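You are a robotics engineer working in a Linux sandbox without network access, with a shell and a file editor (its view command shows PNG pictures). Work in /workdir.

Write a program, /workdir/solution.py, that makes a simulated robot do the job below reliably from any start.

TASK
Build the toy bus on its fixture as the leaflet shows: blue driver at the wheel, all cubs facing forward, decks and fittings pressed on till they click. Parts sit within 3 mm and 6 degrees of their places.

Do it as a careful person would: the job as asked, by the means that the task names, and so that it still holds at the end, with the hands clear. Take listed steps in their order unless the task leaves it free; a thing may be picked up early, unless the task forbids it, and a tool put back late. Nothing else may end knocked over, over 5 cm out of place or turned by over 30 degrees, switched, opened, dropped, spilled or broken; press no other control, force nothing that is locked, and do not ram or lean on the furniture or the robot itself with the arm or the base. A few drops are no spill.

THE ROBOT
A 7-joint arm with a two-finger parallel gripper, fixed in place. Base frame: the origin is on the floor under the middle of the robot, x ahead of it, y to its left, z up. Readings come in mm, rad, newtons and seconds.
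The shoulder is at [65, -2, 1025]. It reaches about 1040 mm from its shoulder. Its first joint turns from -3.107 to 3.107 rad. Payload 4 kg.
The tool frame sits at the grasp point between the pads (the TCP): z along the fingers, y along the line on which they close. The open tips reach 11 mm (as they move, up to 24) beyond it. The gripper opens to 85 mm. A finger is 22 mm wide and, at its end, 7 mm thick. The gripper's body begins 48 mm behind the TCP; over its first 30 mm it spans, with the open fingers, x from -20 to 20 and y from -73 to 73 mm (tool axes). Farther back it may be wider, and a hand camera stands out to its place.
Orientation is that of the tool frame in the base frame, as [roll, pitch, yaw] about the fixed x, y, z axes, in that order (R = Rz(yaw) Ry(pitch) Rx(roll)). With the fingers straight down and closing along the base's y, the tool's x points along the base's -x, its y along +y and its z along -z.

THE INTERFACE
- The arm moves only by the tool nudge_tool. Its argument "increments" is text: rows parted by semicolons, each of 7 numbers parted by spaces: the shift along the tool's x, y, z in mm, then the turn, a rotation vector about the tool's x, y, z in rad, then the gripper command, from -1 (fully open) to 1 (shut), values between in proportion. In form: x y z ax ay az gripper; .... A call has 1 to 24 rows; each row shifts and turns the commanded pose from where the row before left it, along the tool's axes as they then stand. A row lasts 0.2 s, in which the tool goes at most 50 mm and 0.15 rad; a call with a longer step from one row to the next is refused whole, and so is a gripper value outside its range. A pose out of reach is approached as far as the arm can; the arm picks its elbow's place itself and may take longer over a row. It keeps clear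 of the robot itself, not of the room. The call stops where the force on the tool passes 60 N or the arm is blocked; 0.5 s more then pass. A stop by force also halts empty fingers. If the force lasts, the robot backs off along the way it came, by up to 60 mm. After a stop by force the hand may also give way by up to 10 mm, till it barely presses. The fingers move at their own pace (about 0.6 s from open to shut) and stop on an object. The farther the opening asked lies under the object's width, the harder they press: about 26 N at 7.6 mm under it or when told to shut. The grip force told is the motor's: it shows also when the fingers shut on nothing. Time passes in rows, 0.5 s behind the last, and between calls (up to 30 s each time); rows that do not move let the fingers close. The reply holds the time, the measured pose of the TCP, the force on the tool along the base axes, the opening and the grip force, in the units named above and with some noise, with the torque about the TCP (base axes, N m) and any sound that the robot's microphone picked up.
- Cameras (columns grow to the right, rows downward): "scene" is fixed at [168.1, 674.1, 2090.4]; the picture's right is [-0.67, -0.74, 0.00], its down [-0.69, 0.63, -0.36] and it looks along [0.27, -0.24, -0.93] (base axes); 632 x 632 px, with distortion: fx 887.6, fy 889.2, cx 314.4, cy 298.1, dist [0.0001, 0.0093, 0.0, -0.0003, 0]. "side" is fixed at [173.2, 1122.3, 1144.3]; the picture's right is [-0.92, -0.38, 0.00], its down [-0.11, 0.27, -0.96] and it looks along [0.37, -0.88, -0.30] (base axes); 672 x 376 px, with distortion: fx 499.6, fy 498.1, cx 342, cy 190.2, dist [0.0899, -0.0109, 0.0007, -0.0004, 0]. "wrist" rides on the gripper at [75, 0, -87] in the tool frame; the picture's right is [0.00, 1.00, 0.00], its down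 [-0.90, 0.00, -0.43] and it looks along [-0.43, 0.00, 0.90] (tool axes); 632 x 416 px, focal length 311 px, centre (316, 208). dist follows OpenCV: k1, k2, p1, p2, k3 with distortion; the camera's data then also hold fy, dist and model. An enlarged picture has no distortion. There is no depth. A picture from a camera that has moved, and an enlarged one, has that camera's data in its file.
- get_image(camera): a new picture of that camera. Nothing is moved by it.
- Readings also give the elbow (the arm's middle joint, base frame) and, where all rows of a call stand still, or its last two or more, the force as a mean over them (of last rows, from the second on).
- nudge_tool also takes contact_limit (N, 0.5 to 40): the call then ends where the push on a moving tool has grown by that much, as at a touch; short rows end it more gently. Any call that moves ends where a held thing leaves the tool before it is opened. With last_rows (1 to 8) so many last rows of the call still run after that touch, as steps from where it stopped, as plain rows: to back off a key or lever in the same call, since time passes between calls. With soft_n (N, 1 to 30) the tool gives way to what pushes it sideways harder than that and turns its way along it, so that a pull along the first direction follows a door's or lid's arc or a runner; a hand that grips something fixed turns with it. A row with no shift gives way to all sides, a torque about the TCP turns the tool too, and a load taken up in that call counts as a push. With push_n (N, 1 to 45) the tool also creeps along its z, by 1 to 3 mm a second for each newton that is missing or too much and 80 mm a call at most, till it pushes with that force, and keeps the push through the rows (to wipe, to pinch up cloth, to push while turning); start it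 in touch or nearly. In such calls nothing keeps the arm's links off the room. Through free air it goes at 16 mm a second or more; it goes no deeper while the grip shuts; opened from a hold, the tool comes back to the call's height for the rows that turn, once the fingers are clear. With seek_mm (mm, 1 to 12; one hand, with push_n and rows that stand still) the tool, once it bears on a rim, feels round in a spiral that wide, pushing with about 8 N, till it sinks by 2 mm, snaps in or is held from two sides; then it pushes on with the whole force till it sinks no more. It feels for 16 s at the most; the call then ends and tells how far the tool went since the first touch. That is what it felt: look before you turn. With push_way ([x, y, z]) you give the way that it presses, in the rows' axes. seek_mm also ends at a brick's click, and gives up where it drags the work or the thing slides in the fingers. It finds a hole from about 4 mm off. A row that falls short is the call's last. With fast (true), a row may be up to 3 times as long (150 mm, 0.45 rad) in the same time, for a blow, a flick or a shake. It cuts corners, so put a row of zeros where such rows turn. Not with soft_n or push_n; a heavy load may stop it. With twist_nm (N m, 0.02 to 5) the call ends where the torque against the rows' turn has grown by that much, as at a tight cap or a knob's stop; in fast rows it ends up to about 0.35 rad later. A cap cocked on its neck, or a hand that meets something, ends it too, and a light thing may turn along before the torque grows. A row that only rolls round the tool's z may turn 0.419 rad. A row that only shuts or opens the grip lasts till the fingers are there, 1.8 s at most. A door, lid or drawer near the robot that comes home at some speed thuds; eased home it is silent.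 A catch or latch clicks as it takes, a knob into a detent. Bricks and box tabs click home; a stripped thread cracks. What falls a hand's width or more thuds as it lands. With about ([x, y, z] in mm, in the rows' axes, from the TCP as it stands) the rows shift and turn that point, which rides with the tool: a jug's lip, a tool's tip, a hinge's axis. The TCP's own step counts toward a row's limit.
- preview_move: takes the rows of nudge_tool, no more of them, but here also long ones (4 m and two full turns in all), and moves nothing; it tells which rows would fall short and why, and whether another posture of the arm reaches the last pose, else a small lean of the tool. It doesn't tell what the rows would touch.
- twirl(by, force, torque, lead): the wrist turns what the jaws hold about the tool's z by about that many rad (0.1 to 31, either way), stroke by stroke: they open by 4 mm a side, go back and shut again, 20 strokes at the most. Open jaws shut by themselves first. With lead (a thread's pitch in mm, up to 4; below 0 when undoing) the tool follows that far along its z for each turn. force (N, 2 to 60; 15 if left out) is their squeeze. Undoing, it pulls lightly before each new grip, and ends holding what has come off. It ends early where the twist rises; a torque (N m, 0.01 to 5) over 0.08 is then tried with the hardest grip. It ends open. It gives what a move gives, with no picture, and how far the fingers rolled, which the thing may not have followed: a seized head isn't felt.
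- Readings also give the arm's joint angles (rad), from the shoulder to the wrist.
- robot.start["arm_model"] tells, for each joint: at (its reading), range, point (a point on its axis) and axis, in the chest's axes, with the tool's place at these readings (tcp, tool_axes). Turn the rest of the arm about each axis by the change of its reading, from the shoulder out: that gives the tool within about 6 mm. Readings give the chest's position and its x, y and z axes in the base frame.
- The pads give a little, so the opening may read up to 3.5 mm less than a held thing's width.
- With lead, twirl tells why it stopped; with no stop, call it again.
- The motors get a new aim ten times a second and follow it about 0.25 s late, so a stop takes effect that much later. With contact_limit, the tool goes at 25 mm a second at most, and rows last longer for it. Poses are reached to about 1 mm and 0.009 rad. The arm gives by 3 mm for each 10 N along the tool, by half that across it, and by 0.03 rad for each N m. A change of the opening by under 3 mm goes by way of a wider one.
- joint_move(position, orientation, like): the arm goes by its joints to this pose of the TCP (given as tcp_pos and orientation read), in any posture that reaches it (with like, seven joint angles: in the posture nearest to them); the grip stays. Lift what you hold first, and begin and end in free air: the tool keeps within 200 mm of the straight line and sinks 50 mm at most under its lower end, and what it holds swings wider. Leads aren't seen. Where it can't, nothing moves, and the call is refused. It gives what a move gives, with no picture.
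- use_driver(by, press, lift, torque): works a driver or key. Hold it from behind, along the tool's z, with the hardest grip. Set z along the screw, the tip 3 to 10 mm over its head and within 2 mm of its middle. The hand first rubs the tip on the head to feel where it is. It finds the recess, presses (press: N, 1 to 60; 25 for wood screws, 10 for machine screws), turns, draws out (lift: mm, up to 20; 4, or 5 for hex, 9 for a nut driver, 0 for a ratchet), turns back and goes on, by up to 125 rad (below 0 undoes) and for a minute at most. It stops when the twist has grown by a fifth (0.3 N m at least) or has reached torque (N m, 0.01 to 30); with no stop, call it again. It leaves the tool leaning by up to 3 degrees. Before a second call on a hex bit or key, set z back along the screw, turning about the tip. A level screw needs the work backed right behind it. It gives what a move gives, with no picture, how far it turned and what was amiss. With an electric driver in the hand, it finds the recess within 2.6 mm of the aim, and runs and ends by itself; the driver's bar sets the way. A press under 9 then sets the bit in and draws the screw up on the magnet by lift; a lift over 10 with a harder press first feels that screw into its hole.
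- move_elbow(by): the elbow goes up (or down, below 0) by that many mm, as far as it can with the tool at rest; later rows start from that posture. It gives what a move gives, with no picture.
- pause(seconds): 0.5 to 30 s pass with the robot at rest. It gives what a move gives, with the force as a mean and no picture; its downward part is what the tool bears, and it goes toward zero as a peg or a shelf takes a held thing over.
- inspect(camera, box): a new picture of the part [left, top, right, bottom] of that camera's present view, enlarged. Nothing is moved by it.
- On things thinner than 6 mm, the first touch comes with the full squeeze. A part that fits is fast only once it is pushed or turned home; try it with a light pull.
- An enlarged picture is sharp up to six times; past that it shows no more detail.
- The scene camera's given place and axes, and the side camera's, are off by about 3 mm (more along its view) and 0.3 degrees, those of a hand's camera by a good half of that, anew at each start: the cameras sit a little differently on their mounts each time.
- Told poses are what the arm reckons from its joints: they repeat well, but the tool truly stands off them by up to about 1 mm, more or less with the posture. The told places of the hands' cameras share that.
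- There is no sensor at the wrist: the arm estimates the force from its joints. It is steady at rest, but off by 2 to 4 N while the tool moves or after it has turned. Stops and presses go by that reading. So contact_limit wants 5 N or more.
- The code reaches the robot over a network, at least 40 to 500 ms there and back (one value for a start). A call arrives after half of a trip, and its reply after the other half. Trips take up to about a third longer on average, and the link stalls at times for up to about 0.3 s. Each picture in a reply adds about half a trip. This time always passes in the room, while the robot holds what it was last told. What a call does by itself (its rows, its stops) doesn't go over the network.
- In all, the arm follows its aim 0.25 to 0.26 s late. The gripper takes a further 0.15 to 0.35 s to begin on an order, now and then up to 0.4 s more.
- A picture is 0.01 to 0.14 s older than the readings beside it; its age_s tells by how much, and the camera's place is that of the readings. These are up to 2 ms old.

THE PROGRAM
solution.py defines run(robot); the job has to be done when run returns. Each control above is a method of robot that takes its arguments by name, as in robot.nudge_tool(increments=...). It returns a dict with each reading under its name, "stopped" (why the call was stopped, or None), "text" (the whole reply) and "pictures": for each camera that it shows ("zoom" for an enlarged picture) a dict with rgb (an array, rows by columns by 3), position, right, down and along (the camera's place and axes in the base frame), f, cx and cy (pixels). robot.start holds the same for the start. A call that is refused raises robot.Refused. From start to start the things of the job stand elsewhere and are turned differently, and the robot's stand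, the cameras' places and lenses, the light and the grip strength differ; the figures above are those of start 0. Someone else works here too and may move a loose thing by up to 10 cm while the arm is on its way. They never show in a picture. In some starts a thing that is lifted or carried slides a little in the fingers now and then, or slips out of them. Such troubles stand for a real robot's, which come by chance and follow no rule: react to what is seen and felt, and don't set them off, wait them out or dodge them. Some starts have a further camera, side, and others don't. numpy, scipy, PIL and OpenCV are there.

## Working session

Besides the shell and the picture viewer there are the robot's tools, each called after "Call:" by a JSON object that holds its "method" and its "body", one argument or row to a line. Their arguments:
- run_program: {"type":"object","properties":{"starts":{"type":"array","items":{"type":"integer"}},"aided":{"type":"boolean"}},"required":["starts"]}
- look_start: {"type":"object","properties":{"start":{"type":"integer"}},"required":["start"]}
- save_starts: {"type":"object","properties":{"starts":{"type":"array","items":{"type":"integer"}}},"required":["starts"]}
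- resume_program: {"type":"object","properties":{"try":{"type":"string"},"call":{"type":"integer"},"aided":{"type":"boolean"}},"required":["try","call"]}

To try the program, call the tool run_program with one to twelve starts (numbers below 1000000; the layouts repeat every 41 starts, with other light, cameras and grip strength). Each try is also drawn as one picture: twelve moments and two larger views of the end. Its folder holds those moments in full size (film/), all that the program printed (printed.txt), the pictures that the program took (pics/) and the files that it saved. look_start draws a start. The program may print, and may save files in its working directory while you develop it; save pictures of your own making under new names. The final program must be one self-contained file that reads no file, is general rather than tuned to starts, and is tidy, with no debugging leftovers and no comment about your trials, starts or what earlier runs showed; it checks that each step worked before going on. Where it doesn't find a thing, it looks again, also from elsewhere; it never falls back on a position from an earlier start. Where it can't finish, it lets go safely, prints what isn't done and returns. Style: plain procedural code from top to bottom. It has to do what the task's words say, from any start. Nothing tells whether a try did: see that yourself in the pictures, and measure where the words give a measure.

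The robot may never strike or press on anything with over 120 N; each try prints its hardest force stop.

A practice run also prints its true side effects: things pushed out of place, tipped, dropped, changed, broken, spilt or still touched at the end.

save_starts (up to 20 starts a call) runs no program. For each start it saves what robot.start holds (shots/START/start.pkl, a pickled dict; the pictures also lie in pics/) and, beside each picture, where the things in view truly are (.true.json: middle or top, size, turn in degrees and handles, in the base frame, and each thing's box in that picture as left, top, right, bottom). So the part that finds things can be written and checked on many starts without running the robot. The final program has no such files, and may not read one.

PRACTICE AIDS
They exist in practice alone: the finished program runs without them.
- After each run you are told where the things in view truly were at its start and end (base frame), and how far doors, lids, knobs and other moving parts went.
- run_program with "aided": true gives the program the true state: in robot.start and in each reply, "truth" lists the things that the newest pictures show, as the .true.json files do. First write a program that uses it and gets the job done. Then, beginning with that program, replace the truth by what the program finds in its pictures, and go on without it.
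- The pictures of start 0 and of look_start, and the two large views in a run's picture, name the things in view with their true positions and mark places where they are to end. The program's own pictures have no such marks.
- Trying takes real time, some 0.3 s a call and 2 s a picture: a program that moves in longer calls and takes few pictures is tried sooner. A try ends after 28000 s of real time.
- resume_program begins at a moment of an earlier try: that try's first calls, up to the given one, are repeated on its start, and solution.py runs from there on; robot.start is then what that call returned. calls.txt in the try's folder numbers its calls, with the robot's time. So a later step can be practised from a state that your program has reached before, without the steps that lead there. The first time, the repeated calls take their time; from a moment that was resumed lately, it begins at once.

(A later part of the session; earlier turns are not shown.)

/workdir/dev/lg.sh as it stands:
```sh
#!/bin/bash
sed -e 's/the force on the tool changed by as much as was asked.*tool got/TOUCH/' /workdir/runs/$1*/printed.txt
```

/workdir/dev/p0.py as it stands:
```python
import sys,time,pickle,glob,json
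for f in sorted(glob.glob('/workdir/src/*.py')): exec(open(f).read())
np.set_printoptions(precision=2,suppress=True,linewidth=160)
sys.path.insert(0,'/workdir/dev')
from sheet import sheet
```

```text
truly, at the start (base frame, mm): bus chassis middle [447.0, 438.0, 750.0], turned 103.0 degrees; ballast weight middle [704.0, 289.0, 746.0], turned -63.0 degrees; wheel set middle [465.0, 36.0, 763.0], turned -90.0 degrees; wheel set middle [465.0, -26.0, 763.0], turned -90.0 degrees; windscreen middle [370.0, 345.0, 755.0], turned -8.0 degrees; blue driver cub middle [624.0, 286.0, 761.0], turned 169.0 degrees; green passenger cub middle [695.0, 200.0, 761.0], turned -82.0 degrees; green passenger cub middle [690.0, 122.0, 761.0], turned 136.0 degrees; orange passenger cub middle [506.0, 104.0, 761.0], turned 142.0 degrees; orange passenger cub middle [682.0, 54.0, 761.0], turned -50.0 degrees; orange passenger cub middle [713.0, -60.0, 761.0], turned 25.0 degrees; lower deck middle [577.0, 462.0, 759.0], turned -100.0 degrees; steering wheel middle [467.0, 172.0, 748.0], turned 15.0 degrees; deck pillar middle [398.0, 230.0, 765.0], turned -136.0 degrees; deck pillar middle [517.0, -103.0, 765.0], turned 9.0 degrees; deck pillar middle [546.0, 46.0, 765.0], turned 143.0 degrees
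truly, at the end (base frame, mm): bus chassis middle [550.0, 240.0, 766.0], turned -90.0 degrees; ballast weight middle [550.0, 239.0, 770.0], turned -90.0 degrees; wheel set middle [550.0, 292.0, 774.0], turned 91.0 degrees; wheel set middle [550.0, 188.0, 771.0], turned 90.0 degrees; windscreen middle [370.0, 345.0, 755.0], turned -8.0 degrees; blue driver cub middle [624.0, 286.0, 761.0], turned 169.0 degrees; green passenger cub middle [695.0, 200.0, 761.0], turned -82.0 degrees; green passenger cub middle [690.0, 122.0, 761.0], turned 136.0 degrees; orange passenger cub middle [506.0, 104.0, 761.0], turned 142.0 degrees; orange passenger cub middle [682.0, 54.0, 761.0], turned -50.0 degrees; orange passenger cub middle [713.0, -60.0, 761.0], turned 25.0 degrees; lower deck middle [579.0, 287.0, 794.0], turned -120.0 degrees; steering wheel middle [467.0, 172.0, 748.0], turned 15.0 degrees; deck pillar middle [398.0, 230.0, 765.0], turned -136.0 degrees; deck pillar middle [517.0, -103.0, 765.0], turned 9.0 degrees; deck pillar middle [546.0, 46.0, 765.0], turned 143.0 degrees
7 -0.03  1.    0.   -2.62 -0.  ]
  held w=76.0 f=24.5
  fit[110] seeming_hold wheel set a=0.69 d= [ 0.14 -0.02 -0.03  0.   -3.21 -0.  ]
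    [114] stopped in row 17: the force on the tool changed by as much as was asked; the commanded pose now lies on the row's line, as far along as the tool got tcp [551.  188.  775.3] w 76.0
  pressed 9: off [ 0.72 -0.22  0.06] F [-0.9  1.8  0.5]
  fit[121] check_fit wheel set a=0.77 d= [ 0.95 -0.09  0.28 -0.06  0.05 -0.03]
  fit[126] check_fit chassis a=0.60 d= [-0.1   0.07 -0.07 -0.01 -0.81  0.01]
  fit[131] check_bus wheel set a=0.74 d= [ 0.26  0.13  0.17  0.9  -0.05  0.05]
  fit[131] check_bus wheel set a=0.71 d= [0.12 0.42 0.24 0.46 0.67 0.23]
  fit[131] check_bus ballast a=0.73 d= [ 0.09  0.17  0.24 -0.29 -0.42 -0.28]
STEP 4 ('lower deck', None, 'chassis', (0, 0, 8)) call 131 t=244 cpu 23
  fit[136] look_over lower deck a=0.68 d= [-0.51  0.41  0.14 -0.   -0.    0.02]
  fit[136] look_over upper deck a=0.80 d= [ 2.12  1.42  0.   -0.    0.   -0.21]
  pick lower deck [576.46 462.03 740.17] yaw -100.1 lean 0 tilt 0 w 52 64 room 6.0 to [550.27 239.74 764.33] 
  fit[139] reach_for lower deck a=0.70 d= [-0.02  0.16  0.    0.   -0.    0.13]
  fit[143] seeming_hold lower deck a=0.68 d= [-0.4   0.01 -0.05 -0.   -0.16  0.  ]
  held w=51.9 f=24.8
    [145] stopped in row 10: the held thing left the tool; the commanded pose is now the measured one tcp [550.7 238.9 834. ] w 38.0
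Setback: the arm didn't get there: stopped in row 10: the held thing left the tool; the commanded pose is now the measured one
STOCK call 186 lacking {'lower deck': 1} gone ['cub'] new ['cub [623, 286, 740] 0.31']
  fit[190] check_fit chassis a=0.31 d= [-0.34 -0.29  0.41 -0.01  0.13 -0.08]
Setback: the chassis isn't in its place
STOCK call 230 lacking {'chassis': 1, 'lower deck': 1} gone [] new []
STEP 0 ('chassis', None, 'fixture', (0, 0, 16)) call 230 t=422 cpu 85
Setback: the chassis or the fixture isn't to be found
STOCK call 270 lacking {'chassis': 1, 'lower deck': 1} gone [] new []
Setback: the chassis or the fixture isn't to be found
STOCK call 310 lacking {'chassis': 1, 'lower deck': 1} gone [] new []
Setback: the chassis or the fixture isn't to be found
STOCK call 350 lacking {'chassis': 1, 'lower deck': 1} gone [] new []
Setback: the chassis or the fixture isn't to be found
Not done: chassis, lower deck, steering wheel, cub, cub, cub, bonnet, flower, pillar, pillar, pillar, pillar, upper deck, windscreen, cub, cub, cub
END call 352 pics 193 t=626

start 9: the program ran to its end; ended at 1110 s after 576 calls; force stops 0; side effects: none; picture: runs/013_start9/film.png
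truly, at the start (base frame, mm): bus chassis middle [309.0, 326.0, 750.0], turned -109.0 degrees; ballast weight middle [600.0, 437.0, 746.0], turned 174.0 degrees; wheel set middle [415.0, 136.0, 763.0], turned -90.0 degrees; wheel set middle [415.0, 74.0, 763.0], turned -90.0 degrees; windscreen middle [426.0, 530.0, 755.0], turned 68.0 degrees; blue driver cub middle [660.0, 476.0, 761.0], turned 62.0 degrees; green passenger cub middle [638.0, 331.0, 761.0], turned 166.0 degrees; green passenger cub middle [592.0, 250.0, 761.0], turned 72.0 degrees; orange passenger cub middle [596.0, 161.0, 761.0], turned -100.0 degrees; orange passenger cub middle [545.0, 82.0, 761.0], turned 88.0 degrees; orange passenger cub middle [675.0, 28.0, 761.0], turned -72.0 degrees; lower deck middle [498.0, 594.0, 759.0], turned -96.0 degrees; steering wheel middle [432.0, 373.0, 748.0], turned -86.0 degrees; deck pillar middle [695.0, 128.0, 765.0], turned 113.0 degrees; deck pillar middle [399.0, 243.0, 765.0], turned 40.0 degrees; deck pillar middle [347.0, -11.0, 765.0], turned 147.0 degrees
truly, at the end (base frame, mm): bus chassis middle [500.0, 340.0, 766.0], turned -90.0 degrees; ballast weight middle [500.0, 340.0, 770.0], turned -90.0 degrees; wheel set middle [500.0, 392.0, 771.0], turned -90.0 degrees; wheel set middle [501.0, 289.0, 771.0], turned -90.0 degrees; windscreen middle [500.0, 309.0, 859.0], turned 91.0 degrees; blue driver cub middle [501.0, 321.0, 803.0], turned -1.0 degrees; green passenger cub middle [500.0, 356.0, 803.0], turned -1.0 degrees; green passenger cub middle [500.0, 391.0, 803.0], turned 0.0 degrees; orange passenger cub middle [503.0, 182.0, 750.0], turned -115.0 degrees; orange passenger cub middle [545.0, 82.0, 761.0], turned 88.0 degrees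; orange passenger cub middle [675.0, 28.0, 761.0], turned -72.0 degrees; lower deck middle [500.0, 340.0, 783.0], turned -90.0 degrees; steering wheel middle [500.0, 299.0, 802.0], turned -90.0 degrees; deck pillar middle [519.0, 416.0, 819.0], turned 118.0 degrees; deck pillar middle [481.0, 416.0, 819.0], turned 100.0 degrees; deck pillar middle [519.0, 296.0, 819.0], turned 173.0 degrees
as far along as the tool got tcp [500.1 349.4 860.9] w 52.1
  pressed 9: off [0.27 0.14 0.56] F [ 1.2  0.  -0.3]
  fit[470] check_fit upper deck a=0.74 d= [ 0.03  0.24  0.19  0.05  0.03 -0.05]
STEP 16 ('windscreen', None, 'upper deck', (47.3, 0, 7.8)) call 470 t=875 cpu 69
  fit[475] look_over windscreen a=0.56 d= [ 0.07 -0.18  0.36 -0.    0.    0.17]
  pick windscreen [425.62 529.78 740.58] yaw 67.8 lean 0 tilt 0 w 3.7 15.7 room 5.8 to [500.09 308.57 844.22] 
  fit[478] reach_for windscreen a=0.77 d= [-0.57 -0.13  0.    0.    0.    0.02]
  fit[482] seeming_hold windscreen a=0.63 d= [-0.07 -0.16  0.36 -0.   -1.26 -0.  ]
  held w=4.1 f=27.6
  fit[485] seeming_hold windscreen a=0.67 d= [-0.22 -0.12  0.3  -0.    0.46  0.  ]
    [489] stopped in row 17: the force on the tool changed by as much as was asked; the commanded pose now lies on the row's line, as far along as the tool got tcp [499.3 308.7 882.5] w 4.1
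  pressed 9: off [-0.36  0.13 -0.44] F [0.6 0.4 2.2]
  fit[496] check_fit windscreen a=0.61 d= [-0.28 -0.05  0.69  0.55  0.14  0.45]
STEP 17 ('cub', 'orange', 'upper deck', (-39, 0, 4)) call 496 t=922 cpu 71
  fit[501] look_over cub a=0.57 d= [-0.53 -0.49  0.18  0.   -0.   -0.15]
  pick cub [596.58 160.45 740.3 ] yaw 169.6 lean 0 tilt 0 w 25.2 37.2 room 5.7 to [499.58 394.87 840.42] {'blue': 0.0, 'green': 0.0, 'orange': 1.6}
  fit[504] reach_for cub a=0.01 d= [ 3.3   4.28  0.    0.   -0.    0.  ]
Setback: the cub has been moved
STOCK call 516 lacking {} gone [] new ['cub [523, 174, 751] 0.59 LEAN 86']
  fit[521] look_over cub a=0.43 d= [-0.16 -0.04 -0.05 -0.   -0.   -0.67]
  fit[521] REST cub a=0.43 d= [-0.17 -0.05 -0.07 -0.   -0.   -0.64]
Setback: the cub offers no grip
STOCK call 534 lacking {} gone [] new ['cub [523, 174, 751] 0.59 LEAN 86']
  fit[539] look_over cub a=0.42 d= [-0.63  0.    0.07 -0.   -0.    0.77]
  fit[539] REST cub a=0.43 d= [-0.64 -0.01  0.1  -0.   -0.    0.79]
Setback: the cub offers no grip
STOCK call 551 lacking {} gone [] new ['cub [523, 174, 751] 0.58 LEAN 86']
  fit[556] look_over cub a=0.41 d= [-0.38 -0.29 -0.01 -0.   -0.    1.18]
  fit[556] REST cub a=0.41 d= [-0.38 -0.3  -0.02 -0.   -0.    1.18]
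Setback: the cub offers no grip
STOCK call 569 lacking {} gone [] new ['cub [523, 174, 751] 0.58 LEAN 86']
  fit[574] look_over cub a=0.44 d= [-0.19 -0.08 -0.07 -0.   -0.   -0.45]
  fit[574] REST cub a=0.44 d= [-0.18 -0.08 -0.1  -0.   -0.   -0.45]
Setback: the cub offers no grip
Not done: cub, cub, cub
END call 576 pics 198 t=1110

start 10: the program ran to its end; ended at 1032 s after 562 calls; force stops 0; side effects: none; picture: runs/013_start10/film.png
truly, at the start (base frame, mm): bus chassis middle [316.0, 460.0, 750.0], turned 57.0 degrees; ballast weight middle [262.0, 287.0, 746.0], turned -149.0 degrees; wheel set middle [365.0, -14.0, 763.0], turned -90.0 degrees; wheel set middle [365.0, -76.0, 763.0], turned -90.0 degrees; windscreen middle [497.0, -16.0, 755.0], turned 154.0 degrees; blue driver cub middle [526.0, 233.0, 761.0], turned 57.0 degrees; green passenger cub middle [564.0, 137.0, 761.0], turned 57.0 degrees; green passenger cub middle [612.0, 213.0, 761.0], turned -97.0 degrees; orange passenger cub middle [599.0, 27.0, 761.0], turned -180.0 degrees; orange passenger cub middle [478.0, -84.0, 761.0], turned 58.0 degrees; orange passenger cub middle [625.0, -81.0, 761.0], turned -81.0 degrees; lower deck middle [443.0, 413.0, 759.0], turned -94.0 degrees; steering wheel middle [333.0, 234.0, 748.0], turned 102.0 degrees; deck pillar middle [374.0, 153.0, 765.0], turned -1.0 degrees; deck pillar middle [422.0, -135.0, 765.0], turned -149.0 degrees; deck pillar middle [445.0, 36.0, 765.0], turned 166.0 degrees
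truly, at the end (base frame, mm): bus chassis middle [451.0, 190.0, 766.0], turned -90.0 degrees; ballast weight middle [451.0, 190.0, 770.0], turned -90.0 degrees; wheel set middle [451.0, 242.0, 771.0], turned 90.0 degrees; wheel set middle [451.0, 138.0, 771.0], turned 90.0 degrees; windscreen middle [451.0, 160.0, 859.0], turned 91.0 degrees; blue driver cub middle [451.0, 172.0, 803.0], turned 0.0 degrees; green passenger cub middle [451.0, 242.0, 803.0], turned 1.0 degrees; green passenger cub middle [450.0, 207.0, 803.0], turned 0.0 degrees; orange passenger cub middle [451.0, 245.0, 861.0], turned 1.0 degrees; orange passenger cub middle [451.0, 212.0, 861.0], turned 1.0 degrees; orange passenger cub middle [451.0, 179.0, 861.0], turned 0.0 degrees; lower deck middle [451.0, 190.0, 783.0], turned -90.0 degrees; steering wheel middle [451.0, 149.0, 802.0], turned 28.0 degrees; deck pillar middle [431.0, 266.0, 819.0], turned 59.0 degrees; deck pillar middle [470.0, 146.0, 819.0], turned -91.0 degrees; deck pillar middle [469.0, 266.0, 819.0], turned 171.0 degrees
6  0.08 -0.14 -0.   -0.62 -0.  ]
    [494] stopped in row 17: the force on the tool changed by as much as was asked; the commanded pose now lies on the row's line, as far along as the tool got tcp [449.8 245.1 882.8] w 25.2
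  pressed 9: off [-0.5  -0.19 -0.  ] F [-0.9 -0.9  1.3]
  fit[501] check_fit cub a=0.66 d= [ 0.89 -0.16  0.8   0.33 -0.27  0.91]
STEP 18 ('cub', 'orange', 'upper deck', (-6, 0, 4)) call 501 t=901 cpu 86
  fit[506] look_over cub a=0.63 d= [-0.43  0.93  0.14 -0.   -0.   -0.64]
  pick cub [477.52 -83.49 740.34] yaw -32.9 lean 0 tilt 0 w 25.2 37.2 room 5.7 to [450.77 212.59 840.5 ] {'blue': 0.0, 'green': 0.0, 'orange': 1.64}
  fit[509] reach_for cub a=0.69 d= [-0.14 -0.07  0.   -0.   -0.    0.11]
  fit[513] seeming_hold cub a=0.59 d= [-0.74  0.16  0.44 -0.    0.42 -0.  ]
  held w=25.2 f=30.8
  fit[516] seeming_hold cub a=0.60 d= [-0.13  0.01  0.25 -0.   -0.04 -0.  ]
    [520] stopped in row 16: the force on the tool changed by as much as was asked; the commanded pose now lies on the row's line, as far along as the tool got tcp [450.9 212.6 882.4] w 25.2
  pressed 9: off [ 0.14 -0.29 -0.26] F [-0.6 -0.8  1. ]
  fit[527] check_fit cub a=0.65 d= [ 0.18  0.32  0.86  0.17 -0.22  0.7 ]
STEP 19 ('cub', 'orange', 'upper deck', (27, 0, 4)) call 527 t=951 cpu 95
  fit[532] look_over cub a=0.65 d= [-1.01  0.81  0.09 -0.   -0.   -0.26]
  pick cub [625.94 -81.36 740.29] yaw -171.0 lean 0 tilt 0 w 25.2 37.2 room 5.7 to [451.24 179.59 840.5 ] {'blue': 0.0, 'green': 0.0, 'orange': 1.6}
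  fit[535] reach_for cub a=0.75 d= [-0.34  0.11  0.    0.   -0.   -0.01]
  fit[539] seeming_hold cub a=0.66 d= [-0.67 -0.19  0.75  0.    0.33 -0.  ]
  held w=25.2 f=31.1
  fit[542] seeming_hold cub a=0.63 d= [-0.17  0.04  0.43  0.    0.33  0.  ]
    [544] stopped in row 17: the force on the tool changed by as much as was asked; the commanded pose now lies on the row's line, as far along as the tool got tcp [451.7 180.2 882.7] w 25.2
  pressed 9: off [0.47 0.28 0.39] F [ 0.1 -0.5  0.9]
  fit[551] check_fit cub a=0.64 d= [ 0.15  0.17  0.84  0.4  -0.09 -0.4 ]
  fit[556] check_fit upper deck a=0.80 d= [ 0.27 -0.18  0.72  0.21 -0.11 -0.08]
  fit[561] check_bus cub a=0.52 d= [ 0.46 -0.17  0.49  1.34 -0.14 -0.9 ]
  fit[561] check_bus cub a=0.55 d= [ 0.09 -0.24  1.34  0.53  0.39  1.16]
  fit[561] check_bus cub a=0.58 d= [-0.76 -0.17  0.86  0.07  1.6   0.34]
  fit[561] check_bus windscreen a=0.74 d= [ 0.42 -0.24 -0.16 -1.23 -1.36  0.1 ]
The bus is built.
END call 562 pics 169 t=1032

start 11: the program ran to its end; ended at 1231 s after 650 calls; force stops 0; side effects: none; picture: runs/013_start11/film.png
truly, at the start (base frame, mm): bus chassis middle [461.0, 387.0, 750.0], turned 107.0 degrees; ballast weight middle [525.0, 517.0, 746.0], turned -125.0 degrees; wheel set middle [515.0, -14.0, 763.0], turned -90.0 degrees; wheel set middle [515.0, -76.0, 763.0], turned -90.0 degrees; windscreen middle [718.0, 358.0, 755.0], turned -11.0 degrees; blue driver cub middle [749.0, 302.0, 761.0], turned 8.0 degrees; green passenger cub middle [664.0, 189.0, 761.0], turned 8.0 degrees; green passenger cub middle [679.0, 104.0, 761.0], turned 97.0 degrees; orange passenger cub middle [521.0, 95.0, 761.0], turned 133.0 degrees; orange passenger cub middle [744.0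, 146.0, 761.0], turned 4.0 degrees; orange passenger cub middle [628.0, -69.0, 761.0], turned -74.0 degrees; lower deck middle [595.0, 440.0, 759.0], turned -92.0 degrees; steering wheel middle [513.0, 260.0, 748.0], turned 18.0 degrees; deck pillar middle [448.0, -129.0, 765.0], turned -79.0 degrees; deck pillar middle [391.0, 32.0, 765.0], turned 173.0 degrees; deck pillar middle [664.0, 238.0, 765.0], turned 155.0 degrees
truly, at the end (base frame, mm): bus chassis middle [601.0, 190.0, 766.0], turned -90.0 degrees; ballast weight middle [601.0, 191.0, 770.0], turned -90.0 degrees; wheel set middle [601.0, 243.0, 771.0], turned 90.0 degrees; wheel set middle [601.0, 138.0, 771.0], turned 90.0 degrees; windscreen middle [601.0, 159.0, 859.0], turned 90.0 degrees; blue driver cub middle [601.0, 172.0, 803.0], turned 0.0 degrees; green passenger cub middle [601.0, 207.0, 803.0], turned 0.0 degrees; green passenger cub middle [600.0, 241.0, 803.0], turned 0.0 degrees; orange passenger cub middle [601.0, 179.0, 861.0], turned 1.0 degrees; orange passenger cub middle [601.0, 245.0, 861.0], turned 2.0 degrees; orange passenger cub middle [601.0, 212.0, 861.0], turned 0.0 degrees; lower deck middle [601.0, 190.0, 783.0], turned -90.0 degrees; steering wheel middle [601.0, 149.0, 802.0], turned 30.0 degrees; deck pillar middle [620.0, 146.0, 819.0], turned -42.0 degrees; deck pillar middle [619.0, 266.0, 819.0], turned -160.0 degrees; deck pillar middle [581.0, 266.0, 819.0], turned 29.0 degrees
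[ 0.24 -0.04 -0.35  0.   -0.02 -0.  ]
    [580] stopped in row 19: the force on the tool changed by as much as was asked; the commanded pose now lies on the row's line, as far along as the tool got tcp [600.9 245.5 882.7] w 25.3
  pressed 9: off [ 0.34 -0.13 -0.09] F [1.1 1.6 0.7]
  fit[587] check_fit cub a=0.68 d= [ 0.41  0.29  0.92  0.26 -0.16  2.05]
STEP 18 ('cub', 'orange', 'upper deck', (-6, 0, 4)) call 587 t=1097 cpu 120
  fit[592] look_over cub a=0.64 d= [-0.02  1.32  0.22 -0.   -0.   -0.77]
  pick cub [628.67 -68.86 740.42] yaw -164.5 lean 0 tilt 0 w 25.2 37.2 room 5.7 to [600.51 212.36 840.49] {'blue': 0.0, 'green': 0.0, 'orange': 1.66}
  fit[595] reach_for cub a=0.72 d= [-0.38  0.1   0.    0.   -0.    0.04]
  fit[599] seeming_hold cub a=0.69 d= [-0.46  0.06  0.67 -0.    0.56 -0.  ]
  held w=25.3 f=32.4
  fit[602] seeming_hold cub a=0.66 d= [-0.06  0.03  0.14 -0.    0.05  0.  ]
    [606] stopped in row 17: the force on the tool changed by as much as was asked; the commanded pose now lies on the row's line, as far along as the tool got tcp [600.7 212.6 882.7] w 25.3
  pressed 9: off [0.19 0.02 0.12] F [-3.7 -0.1  0.6]
  fit[613] check_fit cub a=0.52 d= [ 0.82 -0.1   0.98  0.3   0.06 -0.11]
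STEP 19 ('cub', 'orange', 'upper deck', (27, 0, 4)) call 613 t=1145 cpu 127
  fit[618] look_over cub a=0.60 d= [ 0.4   0.78  0.22 -0.   -0.    0.07]
  pick cub [520.69  94.85 740.41] yaw 43.2 lean 0 tilt 0 w 25.2 37.2 room 5.7 to [600.46 179.36 840.49] {'blue': 0.0, 'green': 0.0, 'orange': 1.64}
  fit[622] reach_for cub a=0.71 d= [ 0.33  0.17  0.   -0.    0.   -0.02]
  fit[626] seeming_hold cub a=0.45 d= [ 0.04  0.15  0.23 -0.    0.05 -0.  ]
  held w=25.3 f=31.5
  fit[630] seeming_hold cub a=0.43 d= [-0.1   0.07  0.22 -0.    0.11  0.  ]
    [632] stopped in row 17: the force on the tool changed by as much as was asked; the commanded pose now lies on the row's line, as far along as the tool got tcp [599.7 179.4 882.9] w 25.3
  pressed 9: off [-0.76 -0.38 -0.09] F [-1.1  1.8  2. ]
  fit[639] check_fit cub a=0.68 d= [ 0.66 -0.1   0.87  0.19  0.02  0.49]
  fit[644] check_fit upper deck a=0.85 d= [ 0.31 -0.16  0.68  0.24  0.14 -0.03]
  fit[649] check_bus cub a=0.65 d= [-0.19  0.08  1.45  0.6   0.27  0.25]
  fit[649] check_bus cub a=0.59 d= [0.22 0.29 0.8  1.27 0.12 0.45]
  fit[649] check_bus cub a=0.66 d= [-0.05 -0.11  1.16  0.27  0.32 -0.11]
  fit[649] check_bus windscreen a=0.78 d= [ 0.29 -0.07  0.17 -1.6  -0.77  0.19]
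The bus is built.
END call 650 pics 188 t=1231

start 12: the program ran to its end; ended at 459 s after 257 calls; force stops 0; side effects: none; picture: runs/013_start12/film.png
truly, at the start (base frame, mm): bus chassis middle [427.0, 541.0, 750.0], turned 76.0 degrees; ballast weight middle [452.0, 301.0, 746.0], turned -52.0 degrees; wheel set middle [515.0, 86.0, 763.0], turned -90.0 degrees; wheel set middle [515.0, 24.0, 763.0], turned -90.0 degrees; windscreen middle [656.0, 559.0, 755.0], turned 166.0 degrees; blue driver cub middle [694.0, 287.0, 761.0], turned 64.0 degrees; green passenger cub middle [738.0, 378.0, 761.0], turned -45.0 degrees; green passenger cub middle [745.0, 208.0, 761.0], turned -150.0 degrees; orange passenger cub middle [692.0, 214.0, 761.0], turned 26.0 degrees; orange passenger cub middle [701.0, 99.0, 761.0], turned 29.0 degrees; orange passenger cub middle [782.0, -36.0, 761.0], turned -105.0 degrees; lower deck middle [587.0, 557.0, 759.0], turned 84.0 degrees; steering wheel middle [509.0, 340.0, 748.0], turned 91.0 degrees; deck pillar middle [728.0, 39.0, 765.0], turned 81.0 degrees; deck pillar middle [632.0, -47.0, 765.0], turned 108.0 degrees; deck pillar middle [651.0, 135.0, 765.0], turned 74.0 degrees
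truly, at the end (base frame, mm): bus chassis middle [600.0, 290.0, 766.0], turned -90.0 degrees; ballast weight middle [601.0, 291.0, 770.0], turned -90.0 degrees; wheel set middle [601.0, 343.0, 771.0], turned -90.0 degrees; wheel set middle [601.0, 238.0, 771.0], turned -90.0 degrees; windscreen middle [656.0, 559.0, 755.0], turned 166.0 degrees; blue driver cub middle [694.0, 287.0, 761.0], turned 64.0 degrees; green passenger cub middle [738.0, 378.0, 761.0], turned -45.0 degrees; green passenger cub middle [745.0, 208.0, 761.0], turned -150.0 degrees; orange passenger cub middle [692.0, 214.0, 761.0], turned 26.0 degrees; orange passenger cub middle [701.0, 99.0, 761.0], turned 29.0 degrees; orange passenger cub middle [782.0, -36.0, 761.0], turned -105.0 degrees; lower deck middle [600.0, 290.0, 783.0], turned -90.0 degrees; steering wheel middle [522.0, 353.0, 748.0], turned 98.0 degrees; deck pillar middle [728.0, 39.0, 765.0], turned 81.0 degrees; deck pillar middle [632.0, -47.0, 765.0], turned 108.0 degrees; deck pillar middle [651.0, 135.0, 765.0], turned 74.0 degrees
  fit[165] check_fit chassis a=0.52 d= [-0.15  0.4   0.06  0.49 -2.66  0.06]
  fit[170] check_bus wheel set a=0.68 d= [-0.45  0.39  0.32  0.36  0.81  0.36]
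  fit[170] check_bus wheel set a=0.73 d= [ 0.33 -0.16 -0.33  1.83 -0.06  0.22]
  fit[170] check_bus ballast a=0.82 d= [ 0.12 -0.09  0.59  3.   -0.21 -0.12]
STEP 4 ('lower deck', None, 'chassis', (0, 0, 8)) call 170 t=278 cpu 33
  fit[175] look_over lower deck a=0.57 d= [ 0.65 -0.21  0.33  0.   -0.    0.15]
  fit[175] look_over windscreen a=0.71 d= [ 1.75  1.29 -0.   -0.   -0.    0.52]
  pick lower deck [586.82 556.41 741.24] yaw 84.3 lean 0 tilt 12 w 52 64 room 6.0 to [601.1  291.14 765.21] 
  fit[178] reach_for lower deck a=0.70 d= [-0.54  0.98  0.    0.   -0.    0.12]
  fit[182] seeming_hold lower deck a=0.66 d= [-0.12 -0.02  0.35 -0.    0.22  0.  ]
  held w=52.1 f=39.5
  fit[186] seeming_hold lower deck a=0.54 d= [-0.42  0.04  0.18 -0.   -1.01  0.  ]
    [189] heard: snap | stopped in row 17: the force on the tool changed by as much as was asked; the commanded pose now lies on the row's line, as far along as the tool got tcp [600.6 304.5 796.2] w 52.1
  pressed 9: off [-0.37 -1.   -0.17] F [-1.8  0.3  1.9]
  fit[196] check_fit lower deck a=0.56 d= [-0.46  0.49  0.   -0.26 -0.26 -0.33]
STEP 5 ('steering wheel', None, 'lower deck', (41, 0, 30)) call 196 t=321 cpu 35
  fit[201] look_over steering wheel a=0.52 d= [-0.39  0.13  0.11  0.   -0.    1.86]
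Setback: the steering wheel offers no grip
STOCK call 213 lacking {} gone [] new ['steering wheel [517, 348, 747] 0.50 LEAN 77']
  fit[218] look_over steering wheel a=0.43 d= [-0.16  0.03  0.03  0.   -0.    0.14]
  fit[218] REST steering wheel a=0.43 d= [-0.17  0.03  0.01  0.   -0.    0.08]
Setback: the steering wheel offers no grip
STOCK call 231 lacking {} gone [] new ['steering wheel [517, 348, 747] 0.50 LEAN 77']
  fit[236] look_over steering wheel a=0.43 d= [-0.26  0.09  0.01  0.   -0.   -0.16]
  fit[236] REST steering wheel a=0.43 d= [-0.26  0.1   0.01  0.   -0.   -0.13]
Setback: the steering wheel offers no grip
STOCK call 249 lacking {} gone [] new ['steering wheel [517, 348, 747] 0.50 LEAN 77']
  fit[254] look_over steering wheel a=0.44 d= [-0.18 -0.07  0.08  0.    0.   -0.01]
  fit[254] REST steering wheel a=0.44 d= [-0.2  -0.09  0.04  0.   -0.   -0.25]
Setback: the steering wheel offers no grip
Not done: steering wheel, cub, cub, cub, bonnet, flower, pillar, pillar, pillar, pillar, upper deck, windscreen, cub, cub, cub
END call 257 pics 110 t=459
```

```bash
cd /workdir; for s in 0 1 2 3 5 6 7 8 9 10 11 12; do echo "== $s"; dev/lg.sh 013_start$s/ 2>/dev/null >/dev/null; sed -e 's/the force on the tool changed by as much as was asked.*tool got/TOUCH/' runs/013_start$s/printed.txt | grep -n "Setback\|SLID\|STOCK\|RAKE\|thud\|left the\|out of reach\|pressed 25" | head -14 | cut -c1-190; done
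```

```text
== 0
1:STOCK call 12 lacking {} gone [] new []
36:  SLID [ 0.48 -0.    0.08 -0.   -4.83 -0.  ]
47:  SLID [ 0.31 -0.   -0.04  0.   -4.1  -0.  ]
60:Setback: the lower deck has been moved
61:STOCK call 157 lacking {} gone [] new ['lower deck [609, 600, 741] 0.72']
182:  RAKE upper deck [709.6  531.17 741.23] [677.17 465.19 741.23]
183:Setback: the arm didn't get there: None
184:  RAKE upper deck [709.6  531.17 741.23] [677.17 465.19 741.23]
185:Setback: the arm didn't get there: None
186:  RAKE upper deck [709.6  531.17 741.23] [677.17 465.19 741.23]
191:  RAKE upper deck [686.6  485.03 741.11] [663.8  438.08 741.11]
210:  SLID [  5.8    0.04  -4.41   0.   -10.5    0.  ]
214:  SLID [  6.51   0.06  -0.01   0.   -10.23   0.  ]
226:Setback: the windscreen doesn't go into its place
== 1
1:STOCK call 12 lacking {} gone [] new ['bonnet [316, 256, 740] 0.49', 'pillar [574, 221, 740] 0.48', 'pillar [371, 200, 740] 0.42']
59:  SLID [ 0.17 -0.07  2.   -0.    0.54  0.  ]
133:Setback: the pillar isn't where it was
134:STOCK call 328 lacking {} gone ['cub'] new ['cub [615, 228, 751] 0.64 LEAN 87', 'pillar [561, 220, 791] 0.63 LEAN 180']
189:  SLID [-1.16  0.03  0.86 -0.    0.47 -0.  ]
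200:  SLID [ 3.54 -0.01 -7.06 -0.    0.89 -0.  ]
210:  SLID [-0.07  0.02 -4.11  0.    1.6  -0.  ]
216:Setback: the windscreen doesn't go into its place
232:Setback: the cub isn't where it was
233:STOCK call 566 lacking {} gone [] new ['cub [615, 228, 751] 0.66 LEAN 87']
236:Setback: the cub isn't where it was
237:STOCK call 583 lacking {} gone [] new ['cub [615, 228, 751] 0.66 LEAN 87']
240:Setback: the cub isn't where it was
241:STOCK call 600 lacking {} gone [] new ['cub [615, 228, 751] 0.66 LEAN 87']
== 2
1:STOCK call 11 lacking {} gone [] new ['pillar [476, 85, 740] 0.38']
69:  SLID [-8.14 -0.1   4.89  0.    7.62  0.  ]
73:Setback: the steering wheel isn't in its place
74:STOCK call 202 lacking {} gone [] new ['steering wheel [617, 249, 746] 0.36 LEAN 76']
77:Setback: the steering wheel isn't where it was
78:STOCK call 231 lacking {} gone [] new ['steering wheel [686, 150, 746] 0.33 LEAN 76']
81:Setback: the steering wheel isn't where it was
82:STOCK call 248 lacking {} gone [] new ['steering wheel [490, 183, 746] 0.32 LEAN 76']
85:Setback: the steering wheel isn't where it was
86:STOCK call 266 lacking {} gone [] new ['steering wheel [724, -55, 746] 0.34 LEAN 76']
89:Setback: the steering wheel isn't where it was
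== 3
1:STOCK call 11 lacking {} gone [] new []
34:  SLID [ 0.55 -0.02 -0.16  0.   -5.05 -0.  ]
59:  SLID [ 0.13 -0.    1.9  -0.    0.57 -0.  ]
== 5
1:STOCK call 12 lacking {} gone [] new []
204:  SLID [ 4.22 -0.06 -3.34 -0.   -3.04 -0.  ]
214:  SLID [-1.39 -0.04 -4.85  0.    6.13 -0.  ]
220:Setback: the windscreen doesn't go into its place
253:Setback: the cub doesn't sit right
== 6
1:STOCK call 12 lacking {} gone [] new ['leaflet [804, 201, 740] 0.47']
33:  SLID [ 0.35  0.01 -0.05  0.   -3.44 -0.  ]
59:  SLID [-0.52 -0.08  1.73  0.    0.29 -0.  ]
184:    [449] out of reach, approached as far as the arm can: row 11 (row 11: joint 7 at its end (1 is at the shoulder); short by 0.0 mm and 0.105 rad) tcp [508.  429.4 846. ] w 64.4
185:Setback: the arm didn't get there: None
186:    [451] out of reach, approached as far as the arm can: row 1 (row 1: joint 7 at its end (1 is at the shoulder); short by 7.0 mm and 0.0 rad) tcp [506.9 430.1 869.6] w 64.4
187:    [452] out of reach, approached as far as the arm can: row 1 (row 1: joint 7 at its end (1 is at the shoulder); short by 12.0 mm and 0.122 rad) tcp [506.6 430.1 869.6] w 64.4
188:Setback: the arm didn't get there: None
189:    [453] out of reach, approached as far as the arm can: row 1 (row 1: joint 7 at its end (1 is at the shoulder); short by 19.0 mm and 0.0 rad) tcp [505.6 430.8 880.4] w 64.4
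190:    [454] out of reach, approached as far as the arm can: row 1 (row 1: joint 7 at its end (1 is at the shoulder); short by 17.0 mm and 0.122 rad) tcp [505.5 430.9 880.1] w 64.4
191:Setback: the arm didn't get there: None
192:    [455] out of reach, approached as far as the arm can: row 1 (row 1: joint 7 at its end (1 is at the shoulder); short by 20.0 mm and 0.0 rad) tcp [504.3 430.8 890.2] w 64.4
193:    [456] out of reach, approached as far as the arm can: row 1 (row 1: joint 7 at its end (1 is at the shoulder); short by 21.0 mm and 0.122 rad) tcp [503.4 430.8 888.8] w 64.4
194:Setback: the arm didn't get there: None
== 7
1:STOCK call 12 lacking {} gone [] new []
11:    [36] stopped in row 8: the held thing left the tool; the commanded pose is now the measured one tcp [387.6 310.9 827.7] w 37.9
12:Setback: the arm didn't get there: stopped in row 8: the held thing left the tool; the commanded pose is now the measured one
13:STOCK call 49 lacking {} gone [] new ['chassis [369, 336, 740] 0.67']
45:  SLID [ 0.38 -0.01 -0.04  0.   -4.   -0.  ]
73:  SLID [ 0.23  0.05  1.37 -0.   -0.11 -0.  ]
201:  SLID [ 1.92 -0.11 -1.92 -0.   -3.06  0.  ]
222:  SLID [ 0.67  0.19 -2.02 -0.   -1.25 -0.  ]
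== 8
1:STOCK call 11 lacking {} gone [] new ['windscreen [364, 341, 740] 0.47']
35:  SLID [ 0.89 -0.01  5.5   0.   -9.62 -0.  ]
61:    [145] stopped in row 10: the held thing left the tool; the commanded pose is now the measured one tcp [550.7 238.9 834. ] w 38.0
62:Setback: the arm didn't get there: stopped in row 10: the held thing left the tool; the commanded pose is now the measured one
63:STOCK call 186 lacking {'lower deck': 1} gone ['cub'] new ['cub [623, 286, 740] 0.31']
65:Setback: the chassis isn't in its place
66:STOCK call 230 lacking {'chassis': 1, 'lower deck': 1} gone [] new []
68:Setback: the chassis or the fixture isn't to be found
69:STOCK call 270 lacking {'chassis': 1, 'lower deck': 1} gone [] new []
70:Setback: the chassis or the fixture isn't to be found
71:STOCK call 310 lacking {'chassis': 1, 'lower deck': 1} gone [] new []
72:Setback: the chassis or the fixture isn't to be found
73:STOCK call 350 lacking {'chassis': 1, 'lower deck': 1} gone [] new []
74:Setback: the chassis or the fixture isn't to be found
== 9
1:STOCK call 12 lacking {} gone [] new []
32:  SLID [ 0.33 -0.   -0.04 -0.   -3.39  0.  ]
59:  SLID [-0.5  -0.05  1.44  0.    0.23  0.  ]
203:Setback: the cub has been moved
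204:STOCK call 516 lacking {} gone [] new ['cub [523, 174, 751] 0.59 LEAN 86']
207:Setback: the cub offers no grip
208:STOCK call 534 lacking {} gone [] new ['cub [523, 174, 751] 0.59 LEAN 86']
211:Setback: the cub offers no grip
212:STOCK call 551 lacking {} gone [] new ['cub [523, 174, 751] 0.58 LEAN 86']
215:Setback: the cub offers no grip
216:STOCK call 569 lacking {} gone [] new ['cub [523, 174, 751] 0.58 LEAN 86']
219:Setback: the cub offers no grip
== 10
1:STOCK call 12 lacking {} gone [] new []
33:  SLID [ 0.42 -0.03 -0.14  0.   -3.69 -0.  ]
70:  SLID [-0.11  0.06 -1.89 -0.   -0.25  0.  ]
== 11
1:STOCK call 12 lacking {} gone [] new ['cub [663, 195, 740] 0.49', 'pillar [663, 243, 740] 0.49']
33:  SLID [ 0.42  0.01 -0.08  0.   -4.04 -0.  ]
45:  SLID [ 0.39 -0.    0.07  0.   -3.85 -0.  ]
61:  SLID [ 0.18 -0.01  1.25 -0.    0.13  0.  ]
200:  RAKE upper deck [722.62 501.07 740.3 ] [700.41 452.37 740.3 ]
205:  RAKE upper deck [715.68 486.28 740.44] [693.42 437.6  740.44]
== 12
1:STOCK call 12 lacking {} gone [] new []
21:    [61] stopped in row 8: the held thing left the tool; the commanded pose is now the measured one tcp [572.9 294.3 833.7] w 26.0
22:Setback: the arm didn't get there: stopped in row 8: the held thing left the tool; the commanded pose is now the measured one
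23:STOCK call 74 lacking {} gone ['steering wheel'] new ['steering wheel [517, 348, 747] 0.46 LEAN 77', 'ballast [487, 345, 741] 0.73']
73:Setback: the steering wheel offers no grip
74:STOCK call 213 lacking {} gone [] new ['steering wheel [517, 348, 747] 0.50 LEAN 77']
77:Setback: the steering wheel offers no grip
78:STOCK call 231 lacking {} gone [] new ['steering wheel [517, 348, 747] 0.50 LEAN 77']
81:Setback: the steering wheel offers no grip
82:STOCK call 249 lacking {} gone [] new ['steering wheel [517, 348, 747] 0.50 LEAN 77']
85:Setback: the steering wheel offers no grip
```

```bash
cd /workdir && ls && ls src dev runs && wc -l src/*.py && cat dev/mk.sh dev/dbg.py dev/lg.sh dev/v.py dev/sub.py
```

```text
__pycache__
dev
pics
runs
shots
solution.py
src
start0
dev:
all.sh
cam.py
d0.py
dbg.py
e1.py
e2.py
e3.py
e4.py
f1.py
f2.py
f3.py
fit1.pkl
fit2.pkl
fit3.pkl
geo10.pkl
k.py
lg.sh
lib0.py
m1.png
m2.png
mk.sh
models.py
mont.py
p0.py
p1.py
pall.sh
rect.py
sheet.py
sub.py
t.py
t1.py
t10.png
t19.png
t2.py
t3.py
v.py
worlds.pkl

runs:
002_start0
003_start0
004_start0
005_start10
006_start10
007_start0
007_start1
007_start2
007_start3
007_start4
007_start5
007_start6
007_start7
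007_start8
007_start9
008_start10
008_start11
008_start12
008_start13
008_start14
008_start15
008_start16
008_start17
008_start18
008_start19
009_start17
010_start17
011_start17
012_start0
012_start4
013_start0
013_start1
013_start10
013_start11
013_start12
013_start2
013_start3
013_start5
013_start6
013_start7
013_start8
013_start9

src:
00_head.py
10_geom.py
20_shapes.py
30_fit.py
35_find.py
40_arm.py
45_look.py
50_grip.py
60_handle.py
70_job.py
   16 src/00_head.py
  162 src/10_geom.py
  154 src/20_shapes.py
  159 src/30_fit.py
  272 src/35_find.py
  192 src/40_arm.py
  136 src/45_look.py
  187 src/50_grip.py
  256 src/60_handle.py
  129 src/70_job.py
 1663 total
#!/bin/bash
# usage: mk.sh extra.py  -> solution.py from src + extra
cd /workdir; cat src/*.py > solution.py; for f in "$@"; do cat $f >> solution.py; done; python3 -m py_compile solution.py


# ======== development hooks
import pickle, time, traceback, copy, sys
np.set_printoptions(precision=2,suppress=True,linewidth=200)
PICS=[0]; MAXPICS=260; LOG=[]; CALLS=[0]; LAST=[None]; SNAPS={}
def slim(v): return {k:x for k,x in v.items() if k not in ('rgb','slopes','bare')}
class Spy:
    def __init__(s,r): s.r=r; s.start=r.start; s.Refused=r.Refused; LAST[0]=r.start
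    def __getattr__(s,n):
        f=getattr(s.r,n)
        def g(**k):
            CALLS[0]+=1; PICS[0]+=n in('inspect','get_image')
            assert PICS[0]<MAXPICS,'too many pictures'
            r=f(**k); LAST[0]=r if 'time_s' in r else LAST[0]
            if n=='nudge_tool':
                extra=[l for l in r['text'].split('\n') if l.split(':')[0] not in ('time_s','tcp_pos','orientation','force','torque','gripper_width','gripper_force','joint angles','elbow','chest position','chest axes','mean force') and not l.startswith('joints allow')]
                if extra: print('    [%d]'%CALLS[0],' | '.join(extra)[:200],'tcp',np.array(r['tcp_pos']),'w',r['gripper_width'])
            return r
        return g
_enlarged=enlarged
def enlarged(*a,**k):
    v=_enlarged(*a,**k); v['call']=CALLS[0]; return v
def logfit(who,thing,views,T,a,axes=np.eye(3),**k):
    fr=pivot(SHAPES[thing['kind']],thing['T'],axes)
    print('  fit[%d] %s %s a=%.2f d='%(CALLS[0],who,thing['kind'],a),untwist(inverse(fr)@T@inverse(thing['T'])@fr))
    LOG.append(dict(who=who,kind=thing['kind'],T0=thing['T'],T=T,a=a,views=[slim(v) for v in views],near=[(t['kind'],t['T']) for t in around(thing)],axes=axes,**k))
_fit=fit
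def fit(thing,views,span,slack,axes=np.eye(3)):
    T,a=_fit(thing,views,span,slack,axes); who=sys._getframe(1).f_code.co_name
    if who!='fit_any_way_round': logfit(who,thing,views,T,a,axes,span=span,slack=slack)
    return T,a
_likeliest=likeliest
def likeliest(thing,guesses,views,slack):
    T,a=_likeliest(thing,guesses,views,slack); who=sys._getframe(1).f_code.co_name
    logfit(sys._getframe(2).f_code.co_name if who=='fit_any_way_round' else 'REST',thing,views,T,a,slack=slack)
    return T,a
def save():
    pickle.dump(dict(log=LOG,state={k:v for k,v in STATE.items() if k not in ('robot','wrist view','scene view','table view')},top=slim(STATE.get('table view',{})),snaps=SNAPS),open('dbg.pkl','wb'))
def snap():
    SNAPS[CALLS[0]]=copy.deepcopy({k:(slim(v) if k.endswith('view') else v) for k,v in STATE.items() if k not in ('robot','table mask')})
_advance=advance; SEEN=[None]
def advance(step):
    if SEEN[0] is not step:
        SEEN[0]=step
        print('STEP',STEPS.index(step),step,'call',CALLS[0],'t=%.0f'%LAST[0]['time_s'],'cpu %.0f'%time.process_time())
    snap()
    return _advance(step)
_take_stock=take_stock
def take_stock():
    snap(); before=list(STATE['things']); _take_stock()
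    print('STOCK call',CALLS[0],'lacking',lacking(STATE['things']),'gone',[t['kind'] for t in before if not any(t is u for u in STATE['things'])],'new',['%s %s %.2f%s'%(t['kind'],t['T'][:3,3].round().astype(int).tolist(),t['score'],' LEAN %.0f'%lean_of(t['T']) if lean_of(t['T'])>5 else '') for t in STATE['things'] if not any(t is u for u in before) and (before or t['score']<0.5)])
_calibrate=calibrate
def calibrate(f):
    _calibrate(f); print('mount',untwist(STATE['mount']),'table %.2f'%STATE['table'],'fixture',f['T'][:3,3],'%.2f'%yaw_of(f['T']))
_pick=pick
def pick(thing,plan):
    print('  pick',thing['kind'],thing['T'][:3,3],'yaw %.1f lean %.0f'%(yaw_of(thing['T']),lean_of(thing['T'])),'tilt %.0f'%(180-lean_of(plan['pose'])),'w',plan['width'],plan['opening'],'room %.1f'%plan['room'],'to',plan['goal'][:3,3],{k:round(float(v),2) for k,v in thing.get('shirt',{}).items()} or '')
    _pick(thing,plan); print('  held w=%.1f f=%.1f'%(STATE['width'],LAST[0]['gripper_force']))
_look_in_hand=look_in_hand
def look_in_hand():
    h=STATE['hold']; _look_in_hand()
    if h is not STATE['hold']: print('  SLID',untwist(STATE['hold']@inverse(h)))
_press=press
def press(goal,force):
    _press(goal,force); print('  pressed %d: off'%force,STATE['tool'][:3,3]-goal[:3,3],'F',np.array(LAST[0]['force']))
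_rake=rake
def rake(thing,plan):
    print('  RAKE',thing['kind'],thing['T'][:3,3],plan['goal'][:3,3]); _rake(thing,plan)
_run=run
def run(robot):
    try: _run(Spy(robot))
    except Exception: traceback.print_exc(file=sys.stdout)
    print('END call',CALLS[0],'pics',PICS[0],'t=%.0f'%LAST[0]['time_s'])
    save()
#!/bin/bash
sed -e 's/the force on the tool changed by as much as was asked.*tool got/TOUCH/' /workdir/runs/$1*/printed.txt
exec(open('/workdir/dev/p0.py').read())
def rundir(r): return glob.glob(f'/workdir/runs/{r}*')[0]
def loadlog(r):
    d=pickle.load(open(rundir(r)+'/dbg.pkl','rb')); d['dir']=rundir(r); return d
def full(d,v):
    if 'files' not in d:
        fs=sorted(glob.glob(d['dir']+'/pics/*_zoom.png'),key=lambda f:int(f.split('/')[-1].split('_')[0]))
        d['files']=[(f,json.load(open(f[:-3]+'json'))) for f in fs]
    f=min(d['files'],key=lambda x:np.abs(np.array(x[1]['position'])-v['told'][:3,3]).sum()+abs(x[1]['f']-v['f'])+abs(x[1]['cx']-0.5-v['centre'][0]))[0]
    return dict(v,rgb=cv2.imread(f)[:,:,::-1].copy())
def overlay(shape,T,v,others=(),img=None,n=700):
    im=(v['rgb'] if img is None else img).copy()
    pts,px,nr,_=trace(shape,T,v,others,n)
    if len(px)==0: return im
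    off,w=match(v,px,nr,max(1,0.2*pixels_per_mm(v,T[:3,3])))
    for (a,b),ww in zip(px,w): cv2.circle(im,(int(a*16),int(b*16)),12,(0,255,0) if ww>0.4 else (255,255,0),-1,cv2.LINE_AA,4)
    return im
def near_of(e): return [(SHAPES[k],T) for k,T in e['near']]
def show(d,es,out='/workdir/dev/m1.png',cols=3,scale=0.7,key='T'):
    it=[]
    for e in es:
        for v in e['views']: it.append(('%d %s %s %.2f'%(v['call'],e['who'],e['kind'],e['a']),overlay(SHAPES[e['kind']],e[key],full(d,v),near_of(e))))
    sheet(it,out,cols,scale)
def sub(f,a,b):
    f='/workdir/src/'+f; s=open(f).read(); assert s.count(a)==1,(f,a,s.count(a)); open(f,'w').write(s.replace(a,b))
```

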